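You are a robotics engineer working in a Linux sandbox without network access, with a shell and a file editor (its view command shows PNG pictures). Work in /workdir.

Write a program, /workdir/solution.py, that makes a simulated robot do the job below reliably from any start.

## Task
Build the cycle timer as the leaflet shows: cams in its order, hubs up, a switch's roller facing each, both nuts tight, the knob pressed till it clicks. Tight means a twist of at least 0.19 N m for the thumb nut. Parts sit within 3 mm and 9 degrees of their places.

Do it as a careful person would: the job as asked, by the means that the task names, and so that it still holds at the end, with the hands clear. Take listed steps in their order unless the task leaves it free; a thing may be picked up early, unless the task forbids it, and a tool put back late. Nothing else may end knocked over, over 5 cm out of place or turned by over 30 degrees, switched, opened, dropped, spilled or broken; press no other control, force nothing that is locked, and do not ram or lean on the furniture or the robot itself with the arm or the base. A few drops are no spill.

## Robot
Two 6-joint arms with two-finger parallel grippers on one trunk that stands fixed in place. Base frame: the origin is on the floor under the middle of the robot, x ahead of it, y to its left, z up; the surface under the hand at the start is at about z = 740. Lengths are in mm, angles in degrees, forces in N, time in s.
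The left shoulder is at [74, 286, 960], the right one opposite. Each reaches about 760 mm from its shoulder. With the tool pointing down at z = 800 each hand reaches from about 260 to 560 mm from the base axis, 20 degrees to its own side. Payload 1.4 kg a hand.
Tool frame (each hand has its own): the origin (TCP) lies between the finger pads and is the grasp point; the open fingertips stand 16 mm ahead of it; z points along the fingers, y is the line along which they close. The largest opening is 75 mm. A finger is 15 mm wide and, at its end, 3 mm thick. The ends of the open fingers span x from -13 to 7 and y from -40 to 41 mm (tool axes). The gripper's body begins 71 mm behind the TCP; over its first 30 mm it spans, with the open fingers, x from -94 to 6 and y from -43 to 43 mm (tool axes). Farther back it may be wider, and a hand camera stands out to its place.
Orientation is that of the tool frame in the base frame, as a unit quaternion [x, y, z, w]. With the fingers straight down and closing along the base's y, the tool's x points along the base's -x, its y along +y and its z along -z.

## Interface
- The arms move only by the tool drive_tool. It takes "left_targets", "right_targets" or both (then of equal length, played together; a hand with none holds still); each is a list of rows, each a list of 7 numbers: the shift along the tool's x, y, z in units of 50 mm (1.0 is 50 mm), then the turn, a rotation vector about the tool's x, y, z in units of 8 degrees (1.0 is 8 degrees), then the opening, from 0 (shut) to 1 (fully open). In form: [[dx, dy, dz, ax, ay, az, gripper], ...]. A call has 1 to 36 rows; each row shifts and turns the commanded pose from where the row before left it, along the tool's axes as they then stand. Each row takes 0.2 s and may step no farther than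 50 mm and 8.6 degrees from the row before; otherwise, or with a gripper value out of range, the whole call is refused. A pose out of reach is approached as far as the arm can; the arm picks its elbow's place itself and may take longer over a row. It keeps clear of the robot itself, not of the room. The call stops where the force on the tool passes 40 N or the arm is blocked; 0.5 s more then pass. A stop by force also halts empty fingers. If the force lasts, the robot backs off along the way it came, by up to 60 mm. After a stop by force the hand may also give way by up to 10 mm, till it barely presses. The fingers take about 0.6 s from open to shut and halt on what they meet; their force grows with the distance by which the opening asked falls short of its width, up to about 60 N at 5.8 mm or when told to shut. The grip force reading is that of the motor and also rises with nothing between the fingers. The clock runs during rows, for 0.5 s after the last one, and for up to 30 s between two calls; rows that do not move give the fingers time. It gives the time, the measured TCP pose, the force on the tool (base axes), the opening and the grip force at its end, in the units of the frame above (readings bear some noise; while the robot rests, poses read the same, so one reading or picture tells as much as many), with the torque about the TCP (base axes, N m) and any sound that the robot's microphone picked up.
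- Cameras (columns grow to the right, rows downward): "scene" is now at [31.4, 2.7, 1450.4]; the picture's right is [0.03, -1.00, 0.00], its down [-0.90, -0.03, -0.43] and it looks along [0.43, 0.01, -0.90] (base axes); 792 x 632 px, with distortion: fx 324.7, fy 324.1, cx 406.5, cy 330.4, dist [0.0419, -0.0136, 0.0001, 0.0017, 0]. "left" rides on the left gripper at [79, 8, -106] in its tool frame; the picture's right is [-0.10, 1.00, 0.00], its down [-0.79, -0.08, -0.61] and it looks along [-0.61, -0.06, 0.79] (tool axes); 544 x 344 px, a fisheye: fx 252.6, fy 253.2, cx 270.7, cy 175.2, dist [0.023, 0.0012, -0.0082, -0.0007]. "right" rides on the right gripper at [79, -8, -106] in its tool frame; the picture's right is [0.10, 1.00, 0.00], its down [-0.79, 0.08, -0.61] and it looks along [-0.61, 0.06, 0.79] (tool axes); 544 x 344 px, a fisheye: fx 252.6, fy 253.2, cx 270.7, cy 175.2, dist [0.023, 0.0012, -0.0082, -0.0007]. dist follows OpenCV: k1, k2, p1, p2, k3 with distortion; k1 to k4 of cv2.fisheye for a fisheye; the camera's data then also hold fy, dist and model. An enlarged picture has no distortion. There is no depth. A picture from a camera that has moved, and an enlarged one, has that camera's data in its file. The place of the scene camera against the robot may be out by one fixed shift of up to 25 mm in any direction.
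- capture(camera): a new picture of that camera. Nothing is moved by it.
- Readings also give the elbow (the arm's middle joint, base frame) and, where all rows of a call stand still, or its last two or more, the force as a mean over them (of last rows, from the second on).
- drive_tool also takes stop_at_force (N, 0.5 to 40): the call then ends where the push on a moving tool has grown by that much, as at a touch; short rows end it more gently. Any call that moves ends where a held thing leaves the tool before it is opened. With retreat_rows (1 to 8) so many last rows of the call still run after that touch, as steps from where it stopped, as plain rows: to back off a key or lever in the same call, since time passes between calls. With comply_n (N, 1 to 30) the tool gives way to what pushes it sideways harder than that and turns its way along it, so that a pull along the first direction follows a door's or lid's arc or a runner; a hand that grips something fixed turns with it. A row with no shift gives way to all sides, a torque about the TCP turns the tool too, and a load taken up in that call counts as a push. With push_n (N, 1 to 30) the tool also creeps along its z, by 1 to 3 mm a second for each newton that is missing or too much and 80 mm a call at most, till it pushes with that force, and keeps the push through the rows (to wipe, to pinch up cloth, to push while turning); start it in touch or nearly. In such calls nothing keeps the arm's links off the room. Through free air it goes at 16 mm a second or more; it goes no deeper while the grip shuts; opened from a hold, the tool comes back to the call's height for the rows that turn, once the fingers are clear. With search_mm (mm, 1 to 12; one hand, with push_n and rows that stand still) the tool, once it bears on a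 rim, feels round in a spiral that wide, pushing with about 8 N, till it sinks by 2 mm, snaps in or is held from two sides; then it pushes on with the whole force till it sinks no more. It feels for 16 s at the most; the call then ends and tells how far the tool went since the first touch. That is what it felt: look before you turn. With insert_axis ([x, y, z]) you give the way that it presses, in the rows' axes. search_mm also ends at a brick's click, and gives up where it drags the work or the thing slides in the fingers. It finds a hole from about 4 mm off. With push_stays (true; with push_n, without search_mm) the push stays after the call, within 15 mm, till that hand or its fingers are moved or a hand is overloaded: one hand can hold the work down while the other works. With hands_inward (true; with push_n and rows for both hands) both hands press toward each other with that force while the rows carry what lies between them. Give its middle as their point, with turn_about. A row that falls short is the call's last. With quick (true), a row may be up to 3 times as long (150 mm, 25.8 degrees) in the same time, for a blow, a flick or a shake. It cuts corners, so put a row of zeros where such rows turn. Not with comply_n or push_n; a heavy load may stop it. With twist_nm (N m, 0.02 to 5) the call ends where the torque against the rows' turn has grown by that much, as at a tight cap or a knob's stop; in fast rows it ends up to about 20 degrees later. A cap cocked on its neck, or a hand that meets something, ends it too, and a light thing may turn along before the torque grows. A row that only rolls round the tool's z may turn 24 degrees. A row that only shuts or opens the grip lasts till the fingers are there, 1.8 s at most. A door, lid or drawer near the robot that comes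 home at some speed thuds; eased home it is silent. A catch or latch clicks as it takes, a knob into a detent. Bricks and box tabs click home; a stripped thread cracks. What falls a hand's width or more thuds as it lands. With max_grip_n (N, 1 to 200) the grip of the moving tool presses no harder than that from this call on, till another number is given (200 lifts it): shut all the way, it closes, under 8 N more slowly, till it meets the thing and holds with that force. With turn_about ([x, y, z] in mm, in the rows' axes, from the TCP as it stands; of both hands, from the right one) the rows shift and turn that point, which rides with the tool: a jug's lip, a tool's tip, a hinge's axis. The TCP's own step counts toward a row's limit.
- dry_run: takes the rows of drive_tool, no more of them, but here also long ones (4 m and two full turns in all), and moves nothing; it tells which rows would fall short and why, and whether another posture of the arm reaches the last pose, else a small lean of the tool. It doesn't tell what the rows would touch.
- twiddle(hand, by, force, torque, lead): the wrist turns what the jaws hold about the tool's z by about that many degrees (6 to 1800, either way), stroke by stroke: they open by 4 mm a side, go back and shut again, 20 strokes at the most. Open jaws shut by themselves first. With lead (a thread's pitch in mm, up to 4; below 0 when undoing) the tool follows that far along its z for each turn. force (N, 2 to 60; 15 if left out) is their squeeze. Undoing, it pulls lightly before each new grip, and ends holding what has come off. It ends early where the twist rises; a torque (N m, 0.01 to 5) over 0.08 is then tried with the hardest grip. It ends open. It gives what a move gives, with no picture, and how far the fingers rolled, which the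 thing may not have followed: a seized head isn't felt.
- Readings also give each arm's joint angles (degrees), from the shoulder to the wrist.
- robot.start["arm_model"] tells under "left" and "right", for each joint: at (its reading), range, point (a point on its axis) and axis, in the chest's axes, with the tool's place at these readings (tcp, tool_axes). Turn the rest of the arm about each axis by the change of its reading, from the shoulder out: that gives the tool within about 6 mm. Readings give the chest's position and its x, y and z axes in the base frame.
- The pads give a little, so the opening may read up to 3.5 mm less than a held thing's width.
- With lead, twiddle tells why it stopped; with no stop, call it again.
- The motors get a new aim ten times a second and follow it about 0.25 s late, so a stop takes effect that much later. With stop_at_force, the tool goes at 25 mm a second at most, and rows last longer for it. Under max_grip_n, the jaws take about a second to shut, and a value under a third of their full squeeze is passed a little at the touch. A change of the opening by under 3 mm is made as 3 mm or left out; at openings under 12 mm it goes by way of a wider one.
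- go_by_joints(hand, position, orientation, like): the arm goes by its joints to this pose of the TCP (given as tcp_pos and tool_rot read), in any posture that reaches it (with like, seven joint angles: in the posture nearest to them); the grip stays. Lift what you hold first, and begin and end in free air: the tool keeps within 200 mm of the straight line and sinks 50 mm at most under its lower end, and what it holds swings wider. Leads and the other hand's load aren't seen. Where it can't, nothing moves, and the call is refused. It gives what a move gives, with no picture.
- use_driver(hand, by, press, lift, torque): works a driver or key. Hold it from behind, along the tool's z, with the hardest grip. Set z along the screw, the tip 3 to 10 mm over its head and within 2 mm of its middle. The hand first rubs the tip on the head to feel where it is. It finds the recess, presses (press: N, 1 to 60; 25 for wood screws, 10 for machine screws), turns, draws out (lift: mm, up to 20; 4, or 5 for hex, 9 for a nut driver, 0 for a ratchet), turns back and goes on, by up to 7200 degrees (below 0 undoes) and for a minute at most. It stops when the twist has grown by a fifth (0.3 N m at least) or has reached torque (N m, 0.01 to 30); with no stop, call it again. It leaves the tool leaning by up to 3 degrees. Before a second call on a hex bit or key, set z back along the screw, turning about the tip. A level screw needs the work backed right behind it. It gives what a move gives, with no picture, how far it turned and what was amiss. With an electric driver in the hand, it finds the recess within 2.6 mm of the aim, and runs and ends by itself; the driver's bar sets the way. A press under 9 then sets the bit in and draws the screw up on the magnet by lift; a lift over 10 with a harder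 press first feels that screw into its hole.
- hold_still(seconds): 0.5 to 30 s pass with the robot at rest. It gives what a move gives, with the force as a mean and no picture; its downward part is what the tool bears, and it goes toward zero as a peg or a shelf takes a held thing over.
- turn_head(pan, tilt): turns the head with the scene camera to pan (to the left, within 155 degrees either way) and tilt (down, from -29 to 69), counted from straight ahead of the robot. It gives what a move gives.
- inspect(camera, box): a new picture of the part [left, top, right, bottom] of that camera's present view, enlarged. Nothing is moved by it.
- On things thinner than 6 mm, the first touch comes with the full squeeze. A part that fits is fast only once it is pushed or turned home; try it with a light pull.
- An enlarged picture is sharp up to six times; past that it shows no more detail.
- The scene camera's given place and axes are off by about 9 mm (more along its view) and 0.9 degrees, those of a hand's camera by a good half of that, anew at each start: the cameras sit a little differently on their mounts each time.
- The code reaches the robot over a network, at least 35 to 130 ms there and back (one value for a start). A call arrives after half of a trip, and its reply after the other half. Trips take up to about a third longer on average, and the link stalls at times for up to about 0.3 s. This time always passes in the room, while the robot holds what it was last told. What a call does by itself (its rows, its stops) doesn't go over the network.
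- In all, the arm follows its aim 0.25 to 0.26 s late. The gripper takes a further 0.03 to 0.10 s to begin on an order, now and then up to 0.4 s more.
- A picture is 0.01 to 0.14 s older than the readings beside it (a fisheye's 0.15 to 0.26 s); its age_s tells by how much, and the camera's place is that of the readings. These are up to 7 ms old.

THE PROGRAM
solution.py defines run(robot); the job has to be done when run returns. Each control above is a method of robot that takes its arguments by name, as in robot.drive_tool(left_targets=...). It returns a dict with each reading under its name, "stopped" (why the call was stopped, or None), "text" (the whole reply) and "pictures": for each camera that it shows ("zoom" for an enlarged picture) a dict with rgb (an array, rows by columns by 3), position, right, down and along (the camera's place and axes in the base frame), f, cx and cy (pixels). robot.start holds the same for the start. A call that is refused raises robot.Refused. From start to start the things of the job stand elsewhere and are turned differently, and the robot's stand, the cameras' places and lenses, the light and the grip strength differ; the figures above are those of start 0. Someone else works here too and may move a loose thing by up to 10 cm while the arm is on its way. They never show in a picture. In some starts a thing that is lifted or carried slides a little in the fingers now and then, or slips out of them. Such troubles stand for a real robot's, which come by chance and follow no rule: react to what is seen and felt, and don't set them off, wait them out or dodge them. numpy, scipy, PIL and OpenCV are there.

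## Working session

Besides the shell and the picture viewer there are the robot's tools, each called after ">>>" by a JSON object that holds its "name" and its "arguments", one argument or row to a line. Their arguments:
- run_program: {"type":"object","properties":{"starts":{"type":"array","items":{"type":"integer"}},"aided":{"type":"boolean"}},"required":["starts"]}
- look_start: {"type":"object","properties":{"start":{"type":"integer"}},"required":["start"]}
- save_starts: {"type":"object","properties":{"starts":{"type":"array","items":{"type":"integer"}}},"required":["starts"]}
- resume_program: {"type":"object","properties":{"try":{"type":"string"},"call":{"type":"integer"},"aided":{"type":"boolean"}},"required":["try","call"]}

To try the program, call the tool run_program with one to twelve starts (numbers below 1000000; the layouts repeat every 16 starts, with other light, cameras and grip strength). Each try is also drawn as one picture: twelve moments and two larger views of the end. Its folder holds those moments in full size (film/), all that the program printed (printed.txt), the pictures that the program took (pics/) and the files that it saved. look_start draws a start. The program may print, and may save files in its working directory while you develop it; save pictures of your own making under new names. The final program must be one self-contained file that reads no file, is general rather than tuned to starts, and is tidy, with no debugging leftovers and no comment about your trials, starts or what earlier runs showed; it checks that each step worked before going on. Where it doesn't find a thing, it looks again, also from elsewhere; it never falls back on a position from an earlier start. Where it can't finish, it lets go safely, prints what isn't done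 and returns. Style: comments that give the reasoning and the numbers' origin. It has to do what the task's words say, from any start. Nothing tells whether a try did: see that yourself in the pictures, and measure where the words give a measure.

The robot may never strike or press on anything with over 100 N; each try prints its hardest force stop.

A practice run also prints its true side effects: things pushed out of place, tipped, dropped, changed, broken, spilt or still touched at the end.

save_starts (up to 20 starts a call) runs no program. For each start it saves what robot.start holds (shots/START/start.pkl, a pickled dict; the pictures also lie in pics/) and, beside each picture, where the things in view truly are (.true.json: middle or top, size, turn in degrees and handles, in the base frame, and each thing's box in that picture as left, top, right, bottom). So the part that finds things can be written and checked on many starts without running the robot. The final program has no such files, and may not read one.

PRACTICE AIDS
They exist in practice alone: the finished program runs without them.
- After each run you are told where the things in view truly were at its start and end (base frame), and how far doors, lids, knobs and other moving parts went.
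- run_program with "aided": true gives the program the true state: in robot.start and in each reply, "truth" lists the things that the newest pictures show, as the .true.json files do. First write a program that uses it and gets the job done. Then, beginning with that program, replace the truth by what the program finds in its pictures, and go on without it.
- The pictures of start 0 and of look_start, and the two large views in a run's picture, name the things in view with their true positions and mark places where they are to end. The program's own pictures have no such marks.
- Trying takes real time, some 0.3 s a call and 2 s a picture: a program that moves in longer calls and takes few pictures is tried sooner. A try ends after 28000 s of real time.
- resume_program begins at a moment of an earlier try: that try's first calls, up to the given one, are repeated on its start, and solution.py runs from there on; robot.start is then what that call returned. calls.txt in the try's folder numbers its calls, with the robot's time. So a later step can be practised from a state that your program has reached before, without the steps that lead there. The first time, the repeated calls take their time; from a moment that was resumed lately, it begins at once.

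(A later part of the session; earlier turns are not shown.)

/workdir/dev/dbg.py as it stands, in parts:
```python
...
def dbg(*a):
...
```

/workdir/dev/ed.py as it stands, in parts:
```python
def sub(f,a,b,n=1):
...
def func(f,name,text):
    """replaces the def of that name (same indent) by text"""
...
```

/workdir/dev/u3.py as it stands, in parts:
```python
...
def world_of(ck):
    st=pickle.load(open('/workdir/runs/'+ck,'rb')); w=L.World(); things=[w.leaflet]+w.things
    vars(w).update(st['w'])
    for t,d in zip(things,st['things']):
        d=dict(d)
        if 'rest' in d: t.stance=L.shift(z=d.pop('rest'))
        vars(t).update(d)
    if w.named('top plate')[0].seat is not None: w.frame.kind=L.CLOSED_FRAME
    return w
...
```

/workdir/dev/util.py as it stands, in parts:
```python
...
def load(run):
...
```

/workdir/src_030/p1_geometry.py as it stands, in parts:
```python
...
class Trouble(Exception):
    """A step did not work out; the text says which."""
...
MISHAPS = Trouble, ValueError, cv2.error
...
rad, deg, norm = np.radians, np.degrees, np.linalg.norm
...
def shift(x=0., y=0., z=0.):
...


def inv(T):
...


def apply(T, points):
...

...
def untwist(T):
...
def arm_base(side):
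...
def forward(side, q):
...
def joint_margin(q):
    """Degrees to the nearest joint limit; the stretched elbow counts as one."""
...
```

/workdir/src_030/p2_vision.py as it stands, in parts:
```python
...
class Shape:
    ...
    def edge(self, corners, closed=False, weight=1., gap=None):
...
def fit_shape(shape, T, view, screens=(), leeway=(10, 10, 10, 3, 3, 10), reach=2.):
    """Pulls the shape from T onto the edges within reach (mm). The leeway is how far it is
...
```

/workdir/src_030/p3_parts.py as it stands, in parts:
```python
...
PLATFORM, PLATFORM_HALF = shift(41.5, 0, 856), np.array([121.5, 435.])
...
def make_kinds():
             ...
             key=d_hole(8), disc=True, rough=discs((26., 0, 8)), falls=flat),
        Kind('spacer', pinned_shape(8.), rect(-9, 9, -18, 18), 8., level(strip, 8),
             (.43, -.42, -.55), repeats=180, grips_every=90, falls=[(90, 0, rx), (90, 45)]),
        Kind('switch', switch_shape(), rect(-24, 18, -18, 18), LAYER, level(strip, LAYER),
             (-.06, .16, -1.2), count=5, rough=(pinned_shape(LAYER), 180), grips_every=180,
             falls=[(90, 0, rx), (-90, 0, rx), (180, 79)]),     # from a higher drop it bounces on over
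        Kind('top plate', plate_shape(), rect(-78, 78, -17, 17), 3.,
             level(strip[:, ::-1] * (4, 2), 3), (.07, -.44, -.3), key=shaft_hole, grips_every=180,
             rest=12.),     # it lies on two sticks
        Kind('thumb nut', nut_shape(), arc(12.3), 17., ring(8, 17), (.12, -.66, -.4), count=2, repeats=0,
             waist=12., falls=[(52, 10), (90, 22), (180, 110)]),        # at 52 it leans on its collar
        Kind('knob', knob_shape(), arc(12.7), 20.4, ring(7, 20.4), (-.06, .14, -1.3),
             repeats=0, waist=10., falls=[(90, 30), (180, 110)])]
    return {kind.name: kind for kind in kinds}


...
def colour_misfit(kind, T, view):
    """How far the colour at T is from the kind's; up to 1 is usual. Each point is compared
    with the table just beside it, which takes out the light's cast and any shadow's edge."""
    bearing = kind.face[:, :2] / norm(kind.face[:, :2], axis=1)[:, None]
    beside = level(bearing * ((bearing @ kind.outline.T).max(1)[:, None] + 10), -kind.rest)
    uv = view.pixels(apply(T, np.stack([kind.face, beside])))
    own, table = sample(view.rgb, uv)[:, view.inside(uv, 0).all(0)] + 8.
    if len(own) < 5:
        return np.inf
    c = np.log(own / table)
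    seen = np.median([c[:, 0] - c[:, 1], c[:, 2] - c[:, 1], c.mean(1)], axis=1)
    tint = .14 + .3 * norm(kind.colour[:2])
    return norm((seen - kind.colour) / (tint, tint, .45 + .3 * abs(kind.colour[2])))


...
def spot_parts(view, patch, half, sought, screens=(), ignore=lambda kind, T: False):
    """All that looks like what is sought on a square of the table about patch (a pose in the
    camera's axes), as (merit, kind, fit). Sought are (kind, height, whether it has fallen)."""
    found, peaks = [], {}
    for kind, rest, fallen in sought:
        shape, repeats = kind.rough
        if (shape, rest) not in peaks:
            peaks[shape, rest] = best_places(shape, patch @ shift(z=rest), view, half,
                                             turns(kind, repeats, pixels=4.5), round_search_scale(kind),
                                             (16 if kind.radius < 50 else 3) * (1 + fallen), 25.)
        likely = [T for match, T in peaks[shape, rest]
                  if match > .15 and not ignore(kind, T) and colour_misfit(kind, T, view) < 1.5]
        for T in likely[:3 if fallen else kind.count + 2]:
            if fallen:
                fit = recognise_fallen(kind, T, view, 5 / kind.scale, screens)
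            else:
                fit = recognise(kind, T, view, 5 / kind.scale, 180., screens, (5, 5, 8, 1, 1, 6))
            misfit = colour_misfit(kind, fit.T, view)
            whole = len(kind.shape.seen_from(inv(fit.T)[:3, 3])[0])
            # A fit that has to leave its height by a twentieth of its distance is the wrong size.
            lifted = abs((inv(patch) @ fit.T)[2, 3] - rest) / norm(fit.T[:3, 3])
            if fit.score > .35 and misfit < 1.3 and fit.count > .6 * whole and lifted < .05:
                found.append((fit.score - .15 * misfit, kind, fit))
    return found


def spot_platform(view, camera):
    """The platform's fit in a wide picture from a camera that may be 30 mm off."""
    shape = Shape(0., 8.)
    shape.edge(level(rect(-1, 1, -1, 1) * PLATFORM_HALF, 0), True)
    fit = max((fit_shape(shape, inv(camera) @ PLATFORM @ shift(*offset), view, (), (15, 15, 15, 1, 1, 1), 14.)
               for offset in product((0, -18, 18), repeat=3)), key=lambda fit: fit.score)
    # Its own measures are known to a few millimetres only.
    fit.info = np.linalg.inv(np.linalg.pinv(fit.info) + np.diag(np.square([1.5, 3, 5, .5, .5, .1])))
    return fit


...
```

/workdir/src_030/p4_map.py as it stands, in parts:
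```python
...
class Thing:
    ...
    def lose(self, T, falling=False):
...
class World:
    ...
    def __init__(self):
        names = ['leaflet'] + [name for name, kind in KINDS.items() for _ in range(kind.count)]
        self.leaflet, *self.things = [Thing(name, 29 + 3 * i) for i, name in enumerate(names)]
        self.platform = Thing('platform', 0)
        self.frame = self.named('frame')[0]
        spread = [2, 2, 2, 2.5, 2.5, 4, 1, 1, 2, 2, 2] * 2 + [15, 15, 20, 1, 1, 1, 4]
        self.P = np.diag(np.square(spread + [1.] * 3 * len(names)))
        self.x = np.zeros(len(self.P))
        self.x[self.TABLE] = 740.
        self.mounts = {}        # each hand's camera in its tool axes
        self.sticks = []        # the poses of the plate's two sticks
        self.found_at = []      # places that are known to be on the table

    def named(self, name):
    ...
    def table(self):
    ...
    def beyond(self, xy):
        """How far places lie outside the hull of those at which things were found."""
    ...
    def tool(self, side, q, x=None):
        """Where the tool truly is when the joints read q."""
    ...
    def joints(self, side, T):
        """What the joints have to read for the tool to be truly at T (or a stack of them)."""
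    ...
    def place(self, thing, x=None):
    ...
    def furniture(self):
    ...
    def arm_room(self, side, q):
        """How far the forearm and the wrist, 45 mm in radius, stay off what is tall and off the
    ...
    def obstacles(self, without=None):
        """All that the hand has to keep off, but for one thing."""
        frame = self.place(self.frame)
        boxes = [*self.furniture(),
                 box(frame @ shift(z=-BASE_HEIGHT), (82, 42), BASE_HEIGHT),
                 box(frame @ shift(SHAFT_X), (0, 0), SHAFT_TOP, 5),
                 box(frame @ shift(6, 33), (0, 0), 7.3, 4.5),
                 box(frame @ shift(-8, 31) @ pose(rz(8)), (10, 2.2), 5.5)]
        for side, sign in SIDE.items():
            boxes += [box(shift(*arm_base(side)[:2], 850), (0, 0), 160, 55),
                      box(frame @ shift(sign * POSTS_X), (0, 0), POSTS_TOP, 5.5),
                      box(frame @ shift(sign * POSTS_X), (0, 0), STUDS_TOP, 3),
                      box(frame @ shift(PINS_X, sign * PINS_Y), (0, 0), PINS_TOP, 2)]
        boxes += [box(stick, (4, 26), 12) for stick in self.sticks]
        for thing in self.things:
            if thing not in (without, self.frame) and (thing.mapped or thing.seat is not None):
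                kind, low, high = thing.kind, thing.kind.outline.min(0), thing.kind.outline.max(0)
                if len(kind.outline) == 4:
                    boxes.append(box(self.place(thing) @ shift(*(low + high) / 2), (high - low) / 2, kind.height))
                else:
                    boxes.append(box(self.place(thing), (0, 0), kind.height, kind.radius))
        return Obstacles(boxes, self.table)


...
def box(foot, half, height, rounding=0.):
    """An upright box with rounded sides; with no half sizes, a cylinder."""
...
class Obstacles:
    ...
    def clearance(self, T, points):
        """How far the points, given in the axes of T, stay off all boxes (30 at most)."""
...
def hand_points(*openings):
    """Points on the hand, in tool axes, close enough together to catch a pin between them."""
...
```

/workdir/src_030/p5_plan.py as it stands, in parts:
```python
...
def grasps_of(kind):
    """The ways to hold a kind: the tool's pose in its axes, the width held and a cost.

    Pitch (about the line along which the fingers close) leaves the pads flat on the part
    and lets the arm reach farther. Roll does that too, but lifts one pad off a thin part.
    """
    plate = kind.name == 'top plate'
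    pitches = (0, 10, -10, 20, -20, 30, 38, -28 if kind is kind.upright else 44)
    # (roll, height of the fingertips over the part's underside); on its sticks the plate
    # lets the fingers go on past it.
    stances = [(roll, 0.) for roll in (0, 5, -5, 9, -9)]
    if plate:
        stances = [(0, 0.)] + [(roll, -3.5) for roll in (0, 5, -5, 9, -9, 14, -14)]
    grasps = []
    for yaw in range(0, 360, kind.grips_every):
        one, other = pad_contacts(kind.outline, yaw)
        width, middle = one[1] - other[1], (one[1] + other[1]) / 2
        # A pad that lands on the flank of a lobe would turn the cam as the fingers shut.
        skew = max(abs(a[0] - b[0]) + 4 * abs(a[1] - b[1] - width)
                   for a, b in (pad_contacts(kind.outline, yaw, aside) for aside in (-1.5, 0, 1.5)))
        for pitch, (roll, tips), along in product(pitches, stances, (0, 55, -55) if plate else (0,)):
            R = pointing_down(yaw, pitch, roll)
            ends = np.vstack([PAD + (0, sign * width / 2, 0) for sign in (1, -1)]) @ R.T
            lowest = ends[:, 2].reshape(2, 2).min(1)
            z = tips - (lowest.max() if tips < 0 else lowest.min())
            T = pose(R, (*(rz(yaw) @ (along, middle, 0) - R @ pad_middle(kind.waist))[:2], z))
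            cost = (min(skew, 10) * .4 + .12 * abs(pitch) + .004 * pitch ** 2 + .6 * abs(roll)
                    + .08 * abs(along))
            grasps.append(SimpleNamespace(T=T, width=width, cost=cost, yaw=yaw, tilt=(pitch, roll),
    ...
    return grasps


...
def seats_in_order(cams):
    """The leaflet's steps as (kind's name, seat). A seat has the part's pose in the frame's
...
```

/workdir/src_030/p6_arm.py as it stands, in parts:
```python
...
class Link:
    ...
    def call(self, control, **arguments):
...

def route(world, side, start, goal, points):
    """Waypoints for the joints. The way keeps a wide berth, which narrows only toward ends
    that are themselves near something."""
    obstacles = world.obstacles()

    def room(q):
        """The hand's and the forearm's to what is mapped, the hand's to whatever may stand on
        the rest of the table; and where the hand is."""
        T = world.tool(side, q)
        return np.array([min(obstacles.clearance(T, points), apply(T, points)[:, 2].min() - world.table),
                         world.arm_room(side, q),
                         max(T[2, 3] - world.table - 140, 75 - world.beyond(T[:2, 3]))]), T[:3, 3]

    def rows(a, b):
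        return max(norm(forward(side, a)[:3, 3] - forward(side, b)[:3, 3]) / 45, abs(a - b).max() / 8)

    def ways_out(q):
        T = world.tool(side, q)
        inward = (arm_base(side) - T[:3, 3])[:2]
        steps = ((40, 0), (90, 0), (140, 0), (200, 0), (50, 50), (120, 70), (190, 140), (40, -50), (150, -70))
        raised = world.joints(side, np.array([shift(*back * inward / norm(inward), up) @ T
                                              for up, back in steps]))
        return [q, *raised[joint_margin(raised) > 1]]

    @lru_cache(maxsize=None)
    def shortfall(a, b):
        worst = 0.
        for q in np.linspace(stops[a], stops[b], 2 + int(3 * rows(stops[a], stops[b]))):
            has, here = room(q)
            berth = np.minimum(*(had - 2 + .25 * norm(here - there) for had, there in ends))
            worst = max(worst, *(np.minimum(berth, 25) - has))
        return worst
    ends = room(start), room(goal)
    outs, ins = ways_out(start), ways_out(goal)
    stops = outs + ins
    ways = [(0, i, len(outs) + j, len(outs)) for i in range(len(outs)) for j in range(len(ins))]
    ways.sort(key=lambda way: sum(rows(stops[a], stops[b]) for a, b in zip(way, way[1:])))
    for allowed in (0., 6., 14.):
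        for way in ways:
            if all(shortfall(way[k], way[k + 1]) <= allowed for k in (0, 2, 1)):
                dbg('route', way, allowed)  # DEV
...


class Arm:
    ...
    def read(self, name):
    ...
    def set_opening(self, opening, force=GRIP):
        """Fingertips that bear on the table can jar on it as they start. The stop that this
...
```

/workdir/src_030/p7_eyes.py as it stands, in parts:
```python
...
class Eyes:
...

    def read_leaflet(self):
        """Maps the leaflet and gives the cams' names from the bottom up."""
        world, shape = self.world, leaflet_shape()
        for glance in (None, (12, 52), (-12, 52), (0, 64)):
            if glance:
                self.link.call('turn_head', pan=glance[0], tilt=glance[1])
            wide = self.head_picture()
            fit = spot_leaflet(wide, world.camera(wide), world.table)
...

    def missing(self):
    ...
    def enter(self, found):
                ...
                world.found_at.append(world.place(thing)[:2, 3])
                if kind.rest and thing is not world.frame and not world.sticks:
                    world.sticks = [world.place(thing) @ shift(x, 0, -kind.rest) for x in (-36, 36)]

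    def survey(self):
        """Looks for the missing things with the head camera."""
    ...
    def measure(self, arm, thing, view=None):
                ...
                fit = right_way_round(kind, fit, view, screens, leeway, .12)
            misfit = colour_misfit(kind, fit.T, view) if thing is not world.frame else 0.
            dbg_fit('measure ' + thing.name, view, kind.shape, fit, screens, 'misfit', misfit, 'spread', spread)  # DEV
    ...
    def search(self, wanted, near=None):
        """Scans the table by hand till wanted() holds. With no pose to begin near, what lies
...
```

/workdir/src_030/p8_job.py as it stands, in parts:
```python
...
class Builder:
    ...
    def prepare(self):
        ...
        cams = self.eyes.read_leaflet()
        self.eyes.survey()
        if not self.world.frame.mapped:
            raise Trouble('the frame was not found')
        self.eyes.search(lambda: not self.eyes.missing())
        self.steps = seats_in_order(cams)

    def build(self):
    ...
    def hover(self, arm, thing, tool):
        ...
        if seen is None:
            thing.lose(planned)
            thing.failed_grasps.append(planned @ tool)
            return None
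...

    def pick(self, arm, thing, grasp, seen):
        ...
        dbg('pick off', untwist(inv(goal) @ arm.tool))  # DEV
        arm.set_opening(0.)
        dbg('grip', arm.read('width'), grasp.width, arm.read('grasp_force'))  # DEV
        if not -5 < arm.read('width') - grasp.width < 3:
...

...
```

View /workdir/pics/a.png

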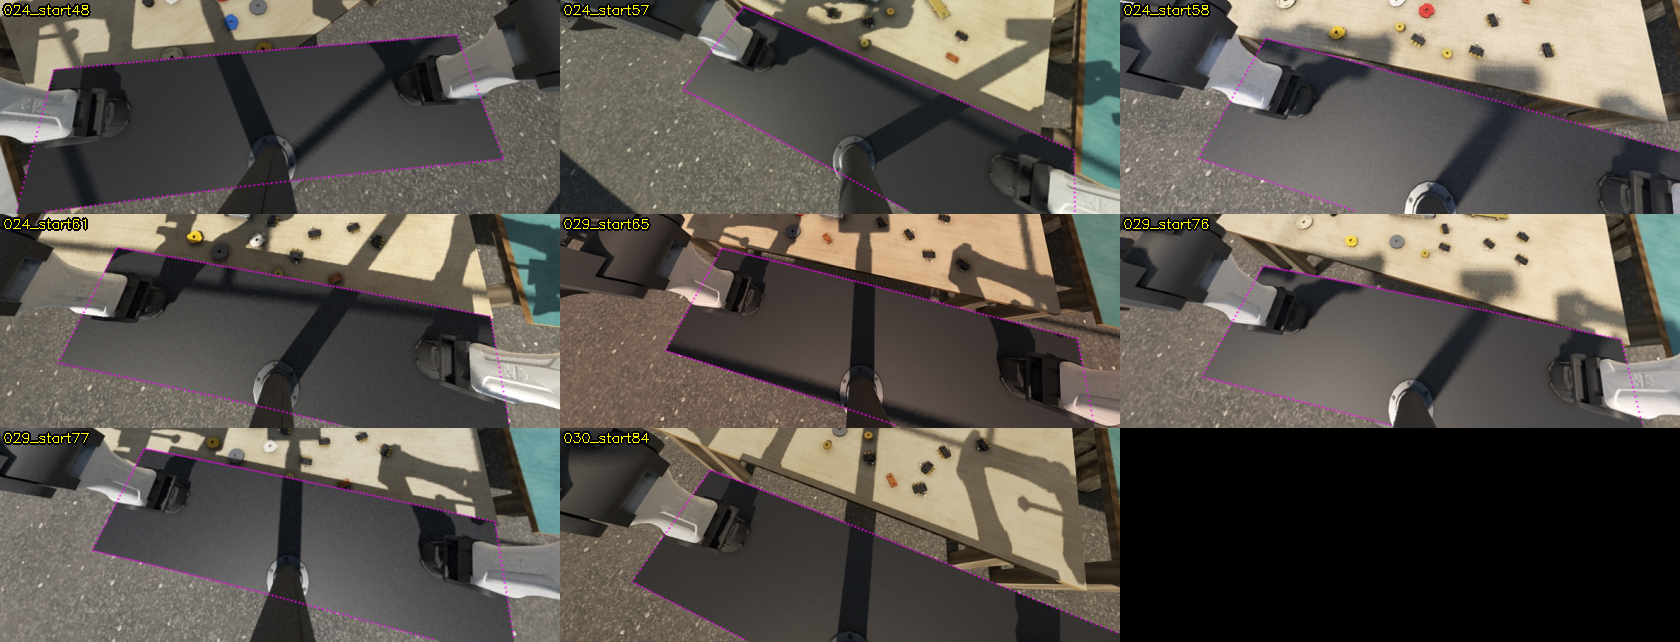

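```bash
cd /workdir/dev; python3 - <<'E'
from ed import *
sub(3,'''from a camera that may be 30 mm off."""''','''from a camera whose errors may add up to 50 mm there."""''')
sub(3,'''    fit = max((fit_shape(shape, inv(camera) @ PLATFORM @ shift(*offset), view, (), (15, 15, 15, 1, 1, 1), 14.)
               for offset in product((0, -18, 18), repeat=3)), key=lambda fit: fit.score)''','''    steps = range(-54, 55, 18)
    fit = max((fit_shape(shape, inv(camera) @ PLATFORM @ shift(*offset), view, (), (15, 15, 15, 1, 1, 1), 14.)
               for offset in product(steps, steps, (0, -18, 18))), key=lambda fit: fit.score)''')
sub(3,'''any shadow's edge."""
    bearing =''','''any shadow's edge."""
    if kind.name == 'frame':        # bare metal, which takes its colour from the room
        return 0.
    bearing =''')
sub(7,"misfit = colour_misfit(kind, fit.T, view) if thing is not world.frame else 0.","misfit = colour_misfit(kind, fit.T, view)")
sub(3,"rest=12.),     # it lies on two sticks","rest=12.),     # it lies on a trestle")
sub(7,'''                if kind.rest and thing is not world.frame and not world.sticks:
                    world.sticks = [world.place(thing) @ shift(x, 0, -kind.rest) for x in (-36, 36)]''','''                if kind.rest and thing is not world.frame and not world.trestle:
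                    foot = world.place(thing) @ shift(z=-kind.rest)
                    world.trestle = [box(foot @ shift(x), (4, 24), kind.rest) for x in (-42, 42)]
                    world.trestle.append(box(foot, (42, 4), 6))''')
sub(4,"self.sticks = []        # the poses of the plate's two sticks","self.trestle = []       # the boxes of the H of sticks on which the plate lies")
sub(4,"        boxes += [box(stick, (4, 26), 12) for stick in self.sticks]\n","")
sub(4,"        boxes = [*self.furniture(),\n","        boxes = [*self.furniture(), *self.trestle,\n")
sub(5,"on its sticks the plate","on its trestle the plate")
sub(5,"(0, 55, -55) if plate else (0,))","(0, 20, -20, 64, -64) if plate else (0,))")
sub(5,"+ .08 * abs(along))","+ .07 * abs(along))")
func(6,'route','''def route(world, side, start, goal, points):
    """Waypoints for the joints. The way keeps a wide berth, which narrows only toward ends
    that are themselves near something."""
    obstacles = world.obstacles()

    def room(q):
        """The hand's and the forearm's to what is mapped, and the hand's to whatever may stand
        on the rest of the table."""
        T = world.tool(side, q)
        return np.array([min(obstacles.clearance(T, points), apply(T, points)[:, 2].min() - world.table),
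                         world.arm_room(side, q),
                         max(T[2, 3] - world.table - 140, 75 - world.beyond(T[:2, 3]))])

    def apart(a, b):
        """How far the hand has to move and to turn from a to b."""
        move = untwist(inv(forward(side, a)) @ forward(side, b))
        return norm(move[:3]), norm(move[3:])

    def rows(a, b):
        return max(apart(a, b)[0] / 45, abs(a - b).max() / 8)

    def ways_out(q):
        """Up, or up and along; at full stretch only the shoulder can still raise the hand."""
        T = world.tool(side, q)
        inward = (arm_base(side) - T[:3, 3])[:2]
        steps = ((40, 0), (90, 0), (140, 0), (200, 0), (50, 50), (120, 70), (190, 140), (40, -50), (150, -70))
        raised = world.joints(side, np.array([shift(*back * inward / norm(inward), up) @ T
                                              for up, back in steps]))
        if joint_margin(raised[2]) <= 1:
            raised = np.vstack([raised, q - np.outer([4, 9, 15], np.eye(6)[1])])
        return [q, *raised[joint_margin(raised) >= min(1, joint_margin(q))]]

    @lru_cache(maxsize=None)
    def leg(a, b):
        """Along a leg, the room that there is and how far the two ends of the way are."""
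        path = np.linspace(stops[a], stops[b], 2 + int(3 * rows(stops[a], stops[b])))
        return np.array([room(q) for q in path]), np.array([[[sum(apart(q, end))] for q in path] for end in ends])

    def is_free(a, b, give, slope, widest):
        has, far = leg(a, b)
        return (has >= np.minimum((had - give + slope * far).min(0), widest)).all()
    ends = start, goal
    had = np.array([[room(end)] for end in ends])
    outs, ins = map(ways_out, ends)
    stops = outs + ins
    ways = [(0, i, len(outs) + j, len(outs)) for i in range(len(outs)) for j in range(len(ins))]
    ways.sort(key=lambda way: sum(rows(stops[a], stops[b]) for a, b in zip(way, way[1:])))
    for berth in ((2, .25, 25), (3, .16, 20), (4, .08, 14), (8, .05, 10)):
        for way in ways:
            if all(is_free(way[k], way[k + 1], *berth) for k in (0, 2, 1)):
                dbg('route', way, berth)  # DEV
                return [stops[k] for k in dict.fromkeys(way)]
    raise Trouble(f'the {side} arm has no free way')
''')
sub(7,'''    def read_leaflet(self):''','''    def glances(self):
        """Yields with the head as it is, and then with it turned three other ways."""
        yield
        for pan, tilt in ((12, 52), (-12, 52), (0, 64)):
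            self.link.call('turn_head', pan=pan, tilt=tilt)
            yield

    def read_leaflet(self):''')
sub(7,'''        for glance in (None, (12, 52), (-12, 52), (0, 64)):
            if glance:
                self.link.call('turn_head', pan=glance[0], tilt=glance[1])
''','''        for _ in self.glances():
''')
sub(8,'''        self.eyes.survey()
        if not self.world.frame.mapped:
            raise Trouble('the frame was not found')
        self.eyes.search(lambda: not self.eyes.missing())
        self.steps = seats_in_order(cams)
''','''        for _ in self.eyes.glances():
            self.eyes.survey()
            if self.world.frame.mapped:
                break
        else:
            raise Trouble('the frame was not found')
        self.steps = seats_in_order(cams)
        try:
            self.eyes.search(lambda: not self.eyes.missing())
        except MISHAPS as trouble:      # what is still missing is sought again at its step
            print('While looking for the parts:', trouble)
''')
sub(8,'''            thing.lose(planned)
''','''            thing.lose(planned, falling=thing.rest > 0)
''')
sub(8,'''        arm.set_opening(0.)
        dbg('grip\'''','''        if (arm.tool - goal)[2, 3] < 7.5:       # else a finger has come down on something
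            arm.set_opening(0.)
        dbg('grip\'''')
E
sed -i "s/    vars(w).update(st\['w'\])/    vars(w).update(st['w'])\n    if getattr(w,'sticks',None):\n        foot=w.sticks[0]@L.shift(36); w.trestle=[L.box(foot@L.shift(x),(4,24),12) for x in(-42,42)]+[L.box(foot,(42,4),6)]/" u3.py; cat t60.py
```

```text
from u3 import *
import time,os
globals().update(G)
for run in sys.argv[1:]:
    t0=time.time(); w=world_of(run+'/ck00.pkl'); s=''
    for name,seat in seats_in_order([c+' cam' for c in CAM_LOBES]):
        c=[x for x in w.named(name) if x.mapped and x.seat is None]
        if not c: s+=' MISSING '+name; continue
        th=min(c,key=lambda x:norm(w.place(x)[:2,3]-[300,150]))
        s+=' '+name[:2]+':'
        for leg in range(4):
            p=plan(w,th,seat)
            if p is None:
                d=plan_dragging(w,th)
                if not d: s+='NONE%s'%w.place(th)[:2,3].round(); break
                side,touch,way=d
                s+='DRAG%s%s t%.0f '%(side[0],w.place(th)[:2,3].round(),180-tilt_of(touch)); w.put(th,shift(*way)@w.place(th)); continue
            s+=p[1][0]+('%d/%d'%p[2].tilt if abs(p[2].tilt[0])>20 or abs(p[2].tilt[1])>5 else '')
            if p[3] is None:
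                s+='(%d)'%p[0] if p[0]>20 else ''; break
            w.put(th,p[3]); th.stance=pose(); th.relays+=1; s+='>'
        th.seat=seat.pose; th.mapped=False
        if name=='thumb nut': t=plan_turning(w,th); s+='[%s%d]'%(t[0][0],t[2]-t[3])
        if name=='knob': s+=plan_pressing(w,th)[0]
    print(run,int(run.split('start')[1])%16,'%.0fs'%(time.time()-t0),s)
```

```bash
cd /workdir/dev; python3 - <<'E'
from ed import *
sub(8,"falling=thing.rest > 0)","falling=thing.rest > 0 and not thing.has_fallen)")
E
cat > t76.py <<'E'
from u3 import *
import re,collections,random
random.seed(1); got=[]; GG['dbg']=lambda *a:got.append(a); C=collections.Counter(); worst=0
for d in sorted(glob.glob('../runs/029_start*')+glob.glob('../runs/030_start*')):
    run=d[8:]
    if not os.path.exists(d+'/ck00.pkl'): continue
    J=np.load(d+'/joints.npy'); w=None; lines=open(d+'/dbg.txt').read().split('\n')
    for l in lines:
        m=re.search(r'==== STEP (\d+) (.*?)  real',l)
        if m: w=world_of(run+'/ck%02d.pkl'%int(m[1])); name=m[2]
        if w and ' grip ' in l:
            for t in w.named(name):
                if t.mapped and L.norm(w.place(t)[:2,3]-at)<30: t.mapped=False
        m=re.search(r' plan .*?\) \[(.*?)\]',l)
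        if m: at=np.array(m[1].split(),float)
        if w and ' route ' in l and (not l.endswith(' 0.00') or random.random()<.12):
            n=int(l.split()[0]); k=np.searchsorted(J[:,0],n+1)
            if k>=len(J): continue
            s=J[k,1]; side='left' if s>0 else 'right'
            if k+1<len(J) and J[k+1,0]==n+2 and abs(J[k+1,2:8]-J[k,2:8]).max()>3: k+=1
            start=J[(J[:,0]<=n)&(J[:,1]==s)][-1,2:8]; goal=J[k,2:8]; t=time.time()
            try: L.route(w,side,start,goal,L.hand_points(58)); r=got[-1][1:]
            except L.Trouble: r=(None,None)
            t=time.time()-t; worst=max(worst,t); C[l.split()[-1],r[1]]+=1
            if r[1] not in((2,.25,25),(3,.16,20)): print(run,l[:45],r,'%.1fs'%t,start.round(),goal.round())
print(C,worst)
E
python3 t76.py
```

```text
029_start78  319  498.5 route (0, 0, 6, 3) 14.00 ((0, 0, 13, 6), (4, 0.08, 14)) 0.2s [-57.   1. 122.  75.   5.  14.] [-21.  30. 130.  46. -10. -21.]
029_start78  328  511.4 route (0, 0, 13, 8) 14.00 ((0, 0, 14, 8), (4, 0.08, 14)) 0.3s [-21.  29. 131.  46. -11. -22.] [-40.  65.  66.  63. -25. -60.]
030_start82  927 1528.3 route (0, 1, 6, 5) 6.00 ((0, 5, 8, 8), (4, 0.08, 14)) 0.2s [-10.  73.  36.  63.   6. 109.] [-28.  45.  66.  65.   8. 100.]
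Counter({('0.00', (2, 0.25, 25)): 219, ('6.00', (2, 0.25, 25)): 26, ('6.00', (3, 0.16, 20)): 9, ('14.00', (2, 0.25, 25)): 2, ('14.00', (4, 0.08, 14)): 2, ('0.00', (3, 0.16, 20)): 1, ('14.00', (3, 0.16, 20)): 1, ('6.00', (4, 0.08, 14)): 1}) 1.1890864372253418
```

```bash
cd /workdir/dev; python3 t60.py 030_start82 030_start83 030_start84 029_start68 029_start64 030_start91 029_start78 029_start69 029_start71 029_start65| cut -c1-420
```

```text
030_start82 2 18s  sp:l ra:l sw:l bl:l30/0>l sw:l gr:l38/0>l sw:r>l ye:l30/0 sw:r>l re:l38/-5>l sw:r>l wh:l>l to:r>l th:l[l225] th:l[l165] di:DRAGl[768. 211.] t53 l kn:l30/0left
030_start83 3 14s  sp:l ra:l sw:l bl:l sw:r>l gr:l sw:r>l ye:l sw:r>l re:l sw:r>l wh:l to:r30/0>l th:l[l225] th:l[l225] di:l kn:lleft
030_start84 4 13s  sp:l ra:l sw:l bl:l sw:l gr:l sw:l ye:l sw:r>l re:l sw:r>l wh:l to:r>l th:l[l225] th:l[l225] di:l kn:lleft
029_start68 4 12s  sp:l ra:l sw:l bl:l sw:l gr:l30/0 sw:l ye:l38/0>l sw:r>l re:l sw:r>l wh:l38/5>l to:r-20/-14>l th:l[l150] th:l[l225] di:l kn:lleft
029_start64 0 20s  sp:r ra:l sw:r bl:r sw:r gr:l sw:r ye:l sw:r re:r sw:DRAGr[ 651. -403.] t25 r wh:l to:r-10/14>l th:l[l225] th:r30/0[r180] di:l>r kn:lleft
030_start91 11 18s  sp:l ra:l-28/0>l sw:l bl:l sw:l gr:l sw:l>l ye:l sw:DRAGl[638.  13.] t31 l>l re:l sw:r>l wh:l to:l30/0 th:l[l225] th:l[l225] di:l kn:lleft
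029_start78 14 26s  sp:r ra:l sw:r>l bl:l>l sw:l gr:l sw:DRAGr[ 647. -103.] t41 r>l ye:l>l sw:r>l re:l sw:r>l wh:l to:r>l th:l[l225] th:r[l225] di:l kn:lleft
029_start69 5 16s  sp:l ra:l sw:l bl:l sw:l gr:l sw:l ye:l sw:r>l re:l30/0(21) sw:r>l wh:l30/0>l to:r>l th:l[l225] th:l[l225] di:l kn:lleft
029_start71 7 17s  sp:r>l ra:l sw:l bl:l sw:r>l gr:l sw:l>l ye:l sw:r>l re:l sw:r38/-5>l wh:l to:r>l th:l[l225] th:l[l225] di:l kn:lleft
029_start65 1 12s  sp:l ra:l sw:r>l bl:l sw:l gr:l sw:l ye:l sw:r>l re:l sw:r>l wh:l to:r0/-14>l th:l[l225] th:l30/0[l225] di:l kn:lleft
```

```bash
cd /workdir; awk '/STEP 12/,/STEP 13/' runs/030_start92/dbg.txt | grep -v "route\|settle\|fit measure frame\|learn frame\|stroke\|STOPPED" | cut -c1-160; echo; awk '/STEP 13/,/STEP 15/' runs/030_start95/dbg.txt | grep -B14 -A10 "TROUBLE" | grep -v "route\|settle\|fit measure frame\|learn frame" | cut -c1-190
```

```text
 550  870.4 ==== STEP 12 top plate  real 2130 cpu 94
 550  870.4 plan top plate right cost 13.8 0 (0, 0) [ 523.68 -164.05] [340. 120.]
 555  883.5 fit measure top plate score 0.85 n 314 misfit 0.35 spread [2.17 2.33 1.04 0.31 0.33 0.58]
 555  883.5 learn top plate right score 0.85 surprise 2.4 [-2.25 -2.29 -2.19  0.02 -0.32  0.16]
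 558  889.5 pick off [-0.29  1.89 -0.38 -0.06  0.17 -0.03]
 559  891.3 grip 33.40 34.00 47.10
 560  893.2 TROUBLE the right arm was stopped: stopped in row 5 (right hand): the held thing left the tool; the commanded pose is now the measured one 
 565  899.5 fit spot top plate score 0.79 n 374 0.77 [ 523.51 -166.87  749.85] -87.85 lie 0
 565  899.5 plan top plate right cost 13.8 0 (0, 0) [ 523.51 -166.87] [340. 120.]
 568  906.1 fit fallen top plate 0 score 0.82 n 314 [-0.22 -0.82 -1.59  0.37 -0.06 -0.14]
 571  912.1 pick off [-0.25  1.88 -4.47 -0.57  0.15 -0.04]
 572  913.8 grip 33.20 34.00 46.80
 574  915.2 fit load top plate score 0.78 n 264 [-1.15  0.23  1.45  2.01 -0.18  0.18]
 574  915.2 put down top plate [340.  120.  737.9] tilt 0 [  62.   62.   63.   53.    0. -100.]
 579  929.3 plan top plate left cost 4.2 180 (0, 0) [338.38 118.21] None
 584  942.9 fit fallen top plate 0 score 0.85 n 314 [-2.07  2.54  0.87  0.06 -0.09 -0.67]
 587  949.0 pick off [-0.74  0.74 -1.39  0.15  0.27 -0.06]
 588  950.6 grip 33.20 34.00 47.00
 589  952.7 TROUBLE the left arm was stopped: stopped in row 4 (left hand): the held thing left the tool; the commanded pose is now the measured one 
 594  957.1 fit spot top plate score 0.78 n 393 0.66 [342.13 117.11 740.12] 159.27 lie 0
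 594  957.1 plan top plate left cost 4.2 180 (0, 0) [342.55 116.88] None
 597  960.9 fit fallen top plate 0 score 0.83 n 314 [ 1.93 -0.    0.59  0.17 -0.12  0.33]
 600  966.9 pick off [-1.3  -0.49 -1.37  0.    0.06 -0.05]
 601  968.5 grip 33.20 34.00 46.80
 603  969.9 fit load top plate score 0.81 n 261 [ 1.55  0.24 -0.18  0.28  0.03 -0.3 ]
 603  969.9 turn cost 3.30 short 1.00
 605  973.6 TROUBLE the left arm was stopped: stopped in row 5 (left hand): the held thing left the tool; the commanded pose is now the measured one 
 610  978.2 fit spot top plate score 0.76 n 375 0.69 [340.64 112.55 740.08] 169.48 lie 0
 610  978.2 plan top plate left cost 4.2 180 (0, 0) [340.94 112.35] None
 613  981.8 fit fallen top plate 0 score 0.84 n 314 [ 1.94 -0.25  0.82  0.08 -0.15  0.2 ]
 616  987.8 pick off [-0.9  -1.16 -1.33 -0.18  0.26  0.03]
 617  989.5 grip 33.20 34.00 46.50
 619  990.9 fit load top plate score 0.77 n 261 [ 1.26  0.17  0.21  0.44 -0.23 -0.33]
 619  990.9 turn cost 3.58 short 1.00
 622  996.1 fit load top plate score 0.75 n 260 [-0.11  0.03 -0.69 -0.45  0.38  0.26]
 626 1000.5 fit load top plate score 0.72 n 260 [ 0.49 -0.24 -0.35 -0.25  0.49 -0.23]
 627 1000.5 miss 2.90 [-1.16 -2.13 22.61 -0.15  0.76 -0.44] height -3.3
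 629 1003.8 fit load top plate score 0.76 n 260 [-0.01 -0.   -0.05 -0.06 -0.   -0.  ]
 630 1003.8 miss 1.35 [-1.15 -0.39 22.58 -0.02  0.49 -0.26] height 2.7
 632 1007.0 fit load top plate score 0.78 n 259 [ 0.   -0.01 -0.02 -0.03  0.04  0.03]
 633 1007.0 miss 2.18 [-0.7  -1.99 22.58 -0.24  0.32  0.07] height 3.4
 635 1010.3 fit load top plate score 0.79 n 259 [-0.02 -0.06 -0.07 -0.07  0.06 -0.  ]
 636 1010.3 miss 1.09 [-1.07 -0.15 22.58  0.09  0.34  0.06] height 5.5
 638 1012.4 fit load top plate score 0.74 n 258 [ 0.01 -0.    0.17 -0.06 -0.1   0.04]
 639 1012.4 CONTACT top plate [-1.79 -0.65 19.88 -0.46  0.21  0.12] depth 4.2 cam [78.68 -7.57] (0, 0)
 640 1014.8 slid [-0.8  -0.38 12.97 -0.31  0.04  0.04] short 1.00 [3.2, 0.7, 7.9]
 640 1014.8 TROUBLE the top plate stuck on its way down 
 644 1019.3 put down top plate [370.   105.   737.71] tilt 0 [-38.  44.  97.  39.   0.  46.]
 649 1032.5 plan top plate left cost 4.2 180 (0, 0) [372.25 102.04] None
 652 1034.7 fit fallen top plate 0 score 0.79 n 314 [ 0.67 -1.33  0.75  0.1   0.39  0.36]
 655 1040.7 pick off [-3.18  0.7  -1.91 -0.01 -0.65  0.14]
 656 1042.3 grip 33.20 34.00 46.90
 658 1043.8 fit load top plate score 0.77 n 260 [-0.17  0.    0.17 -0.21  0.44 -0.21]
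 658 1043.8 turn cost 3.10 short 1.00
 661 1050.8 fit load top plate score 0.75 n 260 [-0.    0.01 -0.57  0.06  0.43 -0.01]
 665 1055.2 fit load top plate score 0.77 n 260 [ 0.05 -0.04  0.08  0.08 -0.05 -0.03]
 666 1055.2 miss 2.89 [-0.8  -2.68 22.58 -0.32  0.13 -0.08] height 5.5
 668 1058.3 fit load top plate score 0.75 n 259 [-0.04 -0.05 -0.04 -0.3   0.09 -0.  ]
 669 1058.3 miss 1.96 [-1.82  0.6  22.57 -0.33  0.3   0.1 ] height 6.9
 671 1061.5 fit load top plate score 0.78 n 260 [ 0.04  0.05  0.05  0.13 -0.08  0.02]
 672 1061.5 miss 2.84 [ 0.85 -2.67 22.57 -0.25  0.35 -0.03] height 6.9
 674 1064.6 fit load top plate score 0.75 n 259 [-0.03 -0.1  -0.17  0.23  0.12 -0.  ]
 675 1064.6 miss 1.64 [ 0.8   1.14 22.58  0.56  0.   -0.24] height 4.0
 677 1067.8 fit load top plate score 0.77 n 259 [-0.01  0.05  0.09 -0.24 -0.04 -0.01]
 678 1067.8 miss 2.12 [ 0.13  1.95 22.58 -0.05 -0.1   0.14] height 5.8
 680 1071.0 fit load top plate score 0.76 n 259 [ 0.01 -0.02 -0.06 -0.01  0.05  0.02]
 681 1071.0 miss 1.55 [ 0.81  1.16 22.58  0.33 -0.04  0.14] height 4.6
 683 1073.2 fit load top plate score 0.70 n 259 [ 0.02  0.01  0.28 -0.06 -0.17  0.02]
 684 1073.2 CONTACT top plate [-0.81 -0.99 15.91 -1.05  0.07  0.12] depth 8.2 cam [80.05 -6.95] (0, 0)
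 685 1075.8 slid [ 1.29  0.02  3.12  0.14 -0.26 -0.04] short 1.00 [0.8, 0.1, -0.4]
 688 1078.5 fit seat top plate score 0.81 n 311 [-0.03  0.52  0.11 -0.22 -0.57 -0.01] [0.78 0.79 0.81 0.73 0.47 0.47 0.38 0.33 0.31 0.25]
 688 1078.5 ==== STEP 13 thumb nut  real 2624 cpu 109

 657  986.3 fit seat thumb nut score 0.23 n 229 [ 0.84  0.1   0.82 -0.24  0.19 -0.  ] [0.2  0.21 0.17 0.16 0.11 0.15 0.17 0.19 0.16]
 660  989.6 fit seat thumb nut score 0.11 n 210 [-0.05  0.02  9.29 -0.05 -0.12  0.  ] [0.08 0.06 0.06 0.07 0.08 0.11 0.11 0.11 0.06]
 663  993.8 fit seat thumb nut score 0.14 n 206 [-0.09  0.07 -0.25 -0.23 -0.23 -0.01] [0.14 0.12 0.11 0.12 0.12 0.1  0.08 0.08 0.07]
 666 1000.7 fit seat thumb nut score 0.11 n 198 [ 0.06 -0.08 -0.24  0.21  0.17  0.01] [0.11 0.1  0.1  0.09 0.09 0.08 0.08 0.08 0.07]
 666 1000.7 TROUBLE the thumb nut is not on its seat 
 671 1007.2 fit spot thumb nut score 0.65 n 265 0.53 [502.51 239.19 768.46] 81.30 lie 90
 671 1007.2 drag thumb nut left [502.51 239.19] [ 2.49 75.81] tilt 10
 674 1013.0 fit fallen thumb nut 0 score 0.14 n 179 [-1.97 19.93  2.25 -0.06 -0.01 -0.05]
 674 1013.0 fit fallen thumb nut 52 score 0.20 n 209 [-1.86 16.85 -0.76 -0.   -0.01 70.15]
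 674 1013.0 fit fallen thumb nut 90 score 0.14 n 137 [-17.51   9.65  -1.3   -0.01   0.15  -0.03]
 674 1013.0 fit fallen thumb nut 180 score 0.10 n 251 [-4.61 17.39 -1.08 -0.01  0.01  0.01]
 677 1015.9 fit spot thumb nut score 0.70 n 176 0.61 [588.65 212.95 742.5 ] 166.35 lie 52
```

```bash
cd /workdir && ls && wc -l src/*.py && cat build.py && diff -rq src src_030
```

```text
build.py
dev
pics
runs
shots
solution.py
src
src_024
src_029
src_030
start0
   173 src/p1_geometry.py
   333 src/p2_vision.py
   492 src/p3_parts.py
   266 src/p4_map.py
   382 src/p5_plan.py
   298 src/p6_arm.py
   346 src/p7_eyes.py
   451 src/p8_job.py
  2741 total
"""build.py [final] [stop=N] [resume=path] [extra=file] [looks=0]"""
import sys, glob, re
opt = dict(a.split('=') if '=' in a else (a, 1) for a in sys.argv[1:])
text = ''.join(open(f).read() for f in sorted(glob.glob('/workdir/src/p*.py')))
if 'final' in opt:
    text = ''.join(l.replace('# FINAL ', '') for l in text.splitlines(True) if not l.rstrip().endswith('# DEV'))
    assert 'dbg' not in text
else:
    text += '\n\n' + open('/workdir/dev/dbg.py').read()
    if 'stop' in opt: text += 'DBG.stop = %s\n' % opt['stop']
    if 'looks' in opt: text += 'DBG.looks = %s\n' % opt['looks']
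    if 'resume' in opt:
        import pickle
        text += 'DBG.resume = %r\n' % ('/workdir/runs/' + opt['resume']); print('resume at call', pickle.load(open('/workdir/runs/' + opt['resume'], 'rb'))['n'])
    if 'extra' in opt: text += open('/workdir/dev/' + opt['extra']).read()
compile(text, 'solution.py', 'exec'); open('/workdir/solution.py', 'w').write(text); print(text.count('\n'), 'lines')
Files src/p3_parts.py and src_030/p3_parts.py differ
Files src/p4_map.py and src_030/p4_map.py differ
Files src/p5_plan.py and src_030/p5_plan.py differ
Files src/p6_arm.py and src_030/p6_arm.py differ
Files src/p7_eyes.py and src_030/p7_eyes.py differ
Files src/p8_job.py and src_030/p8_job.py differ
```

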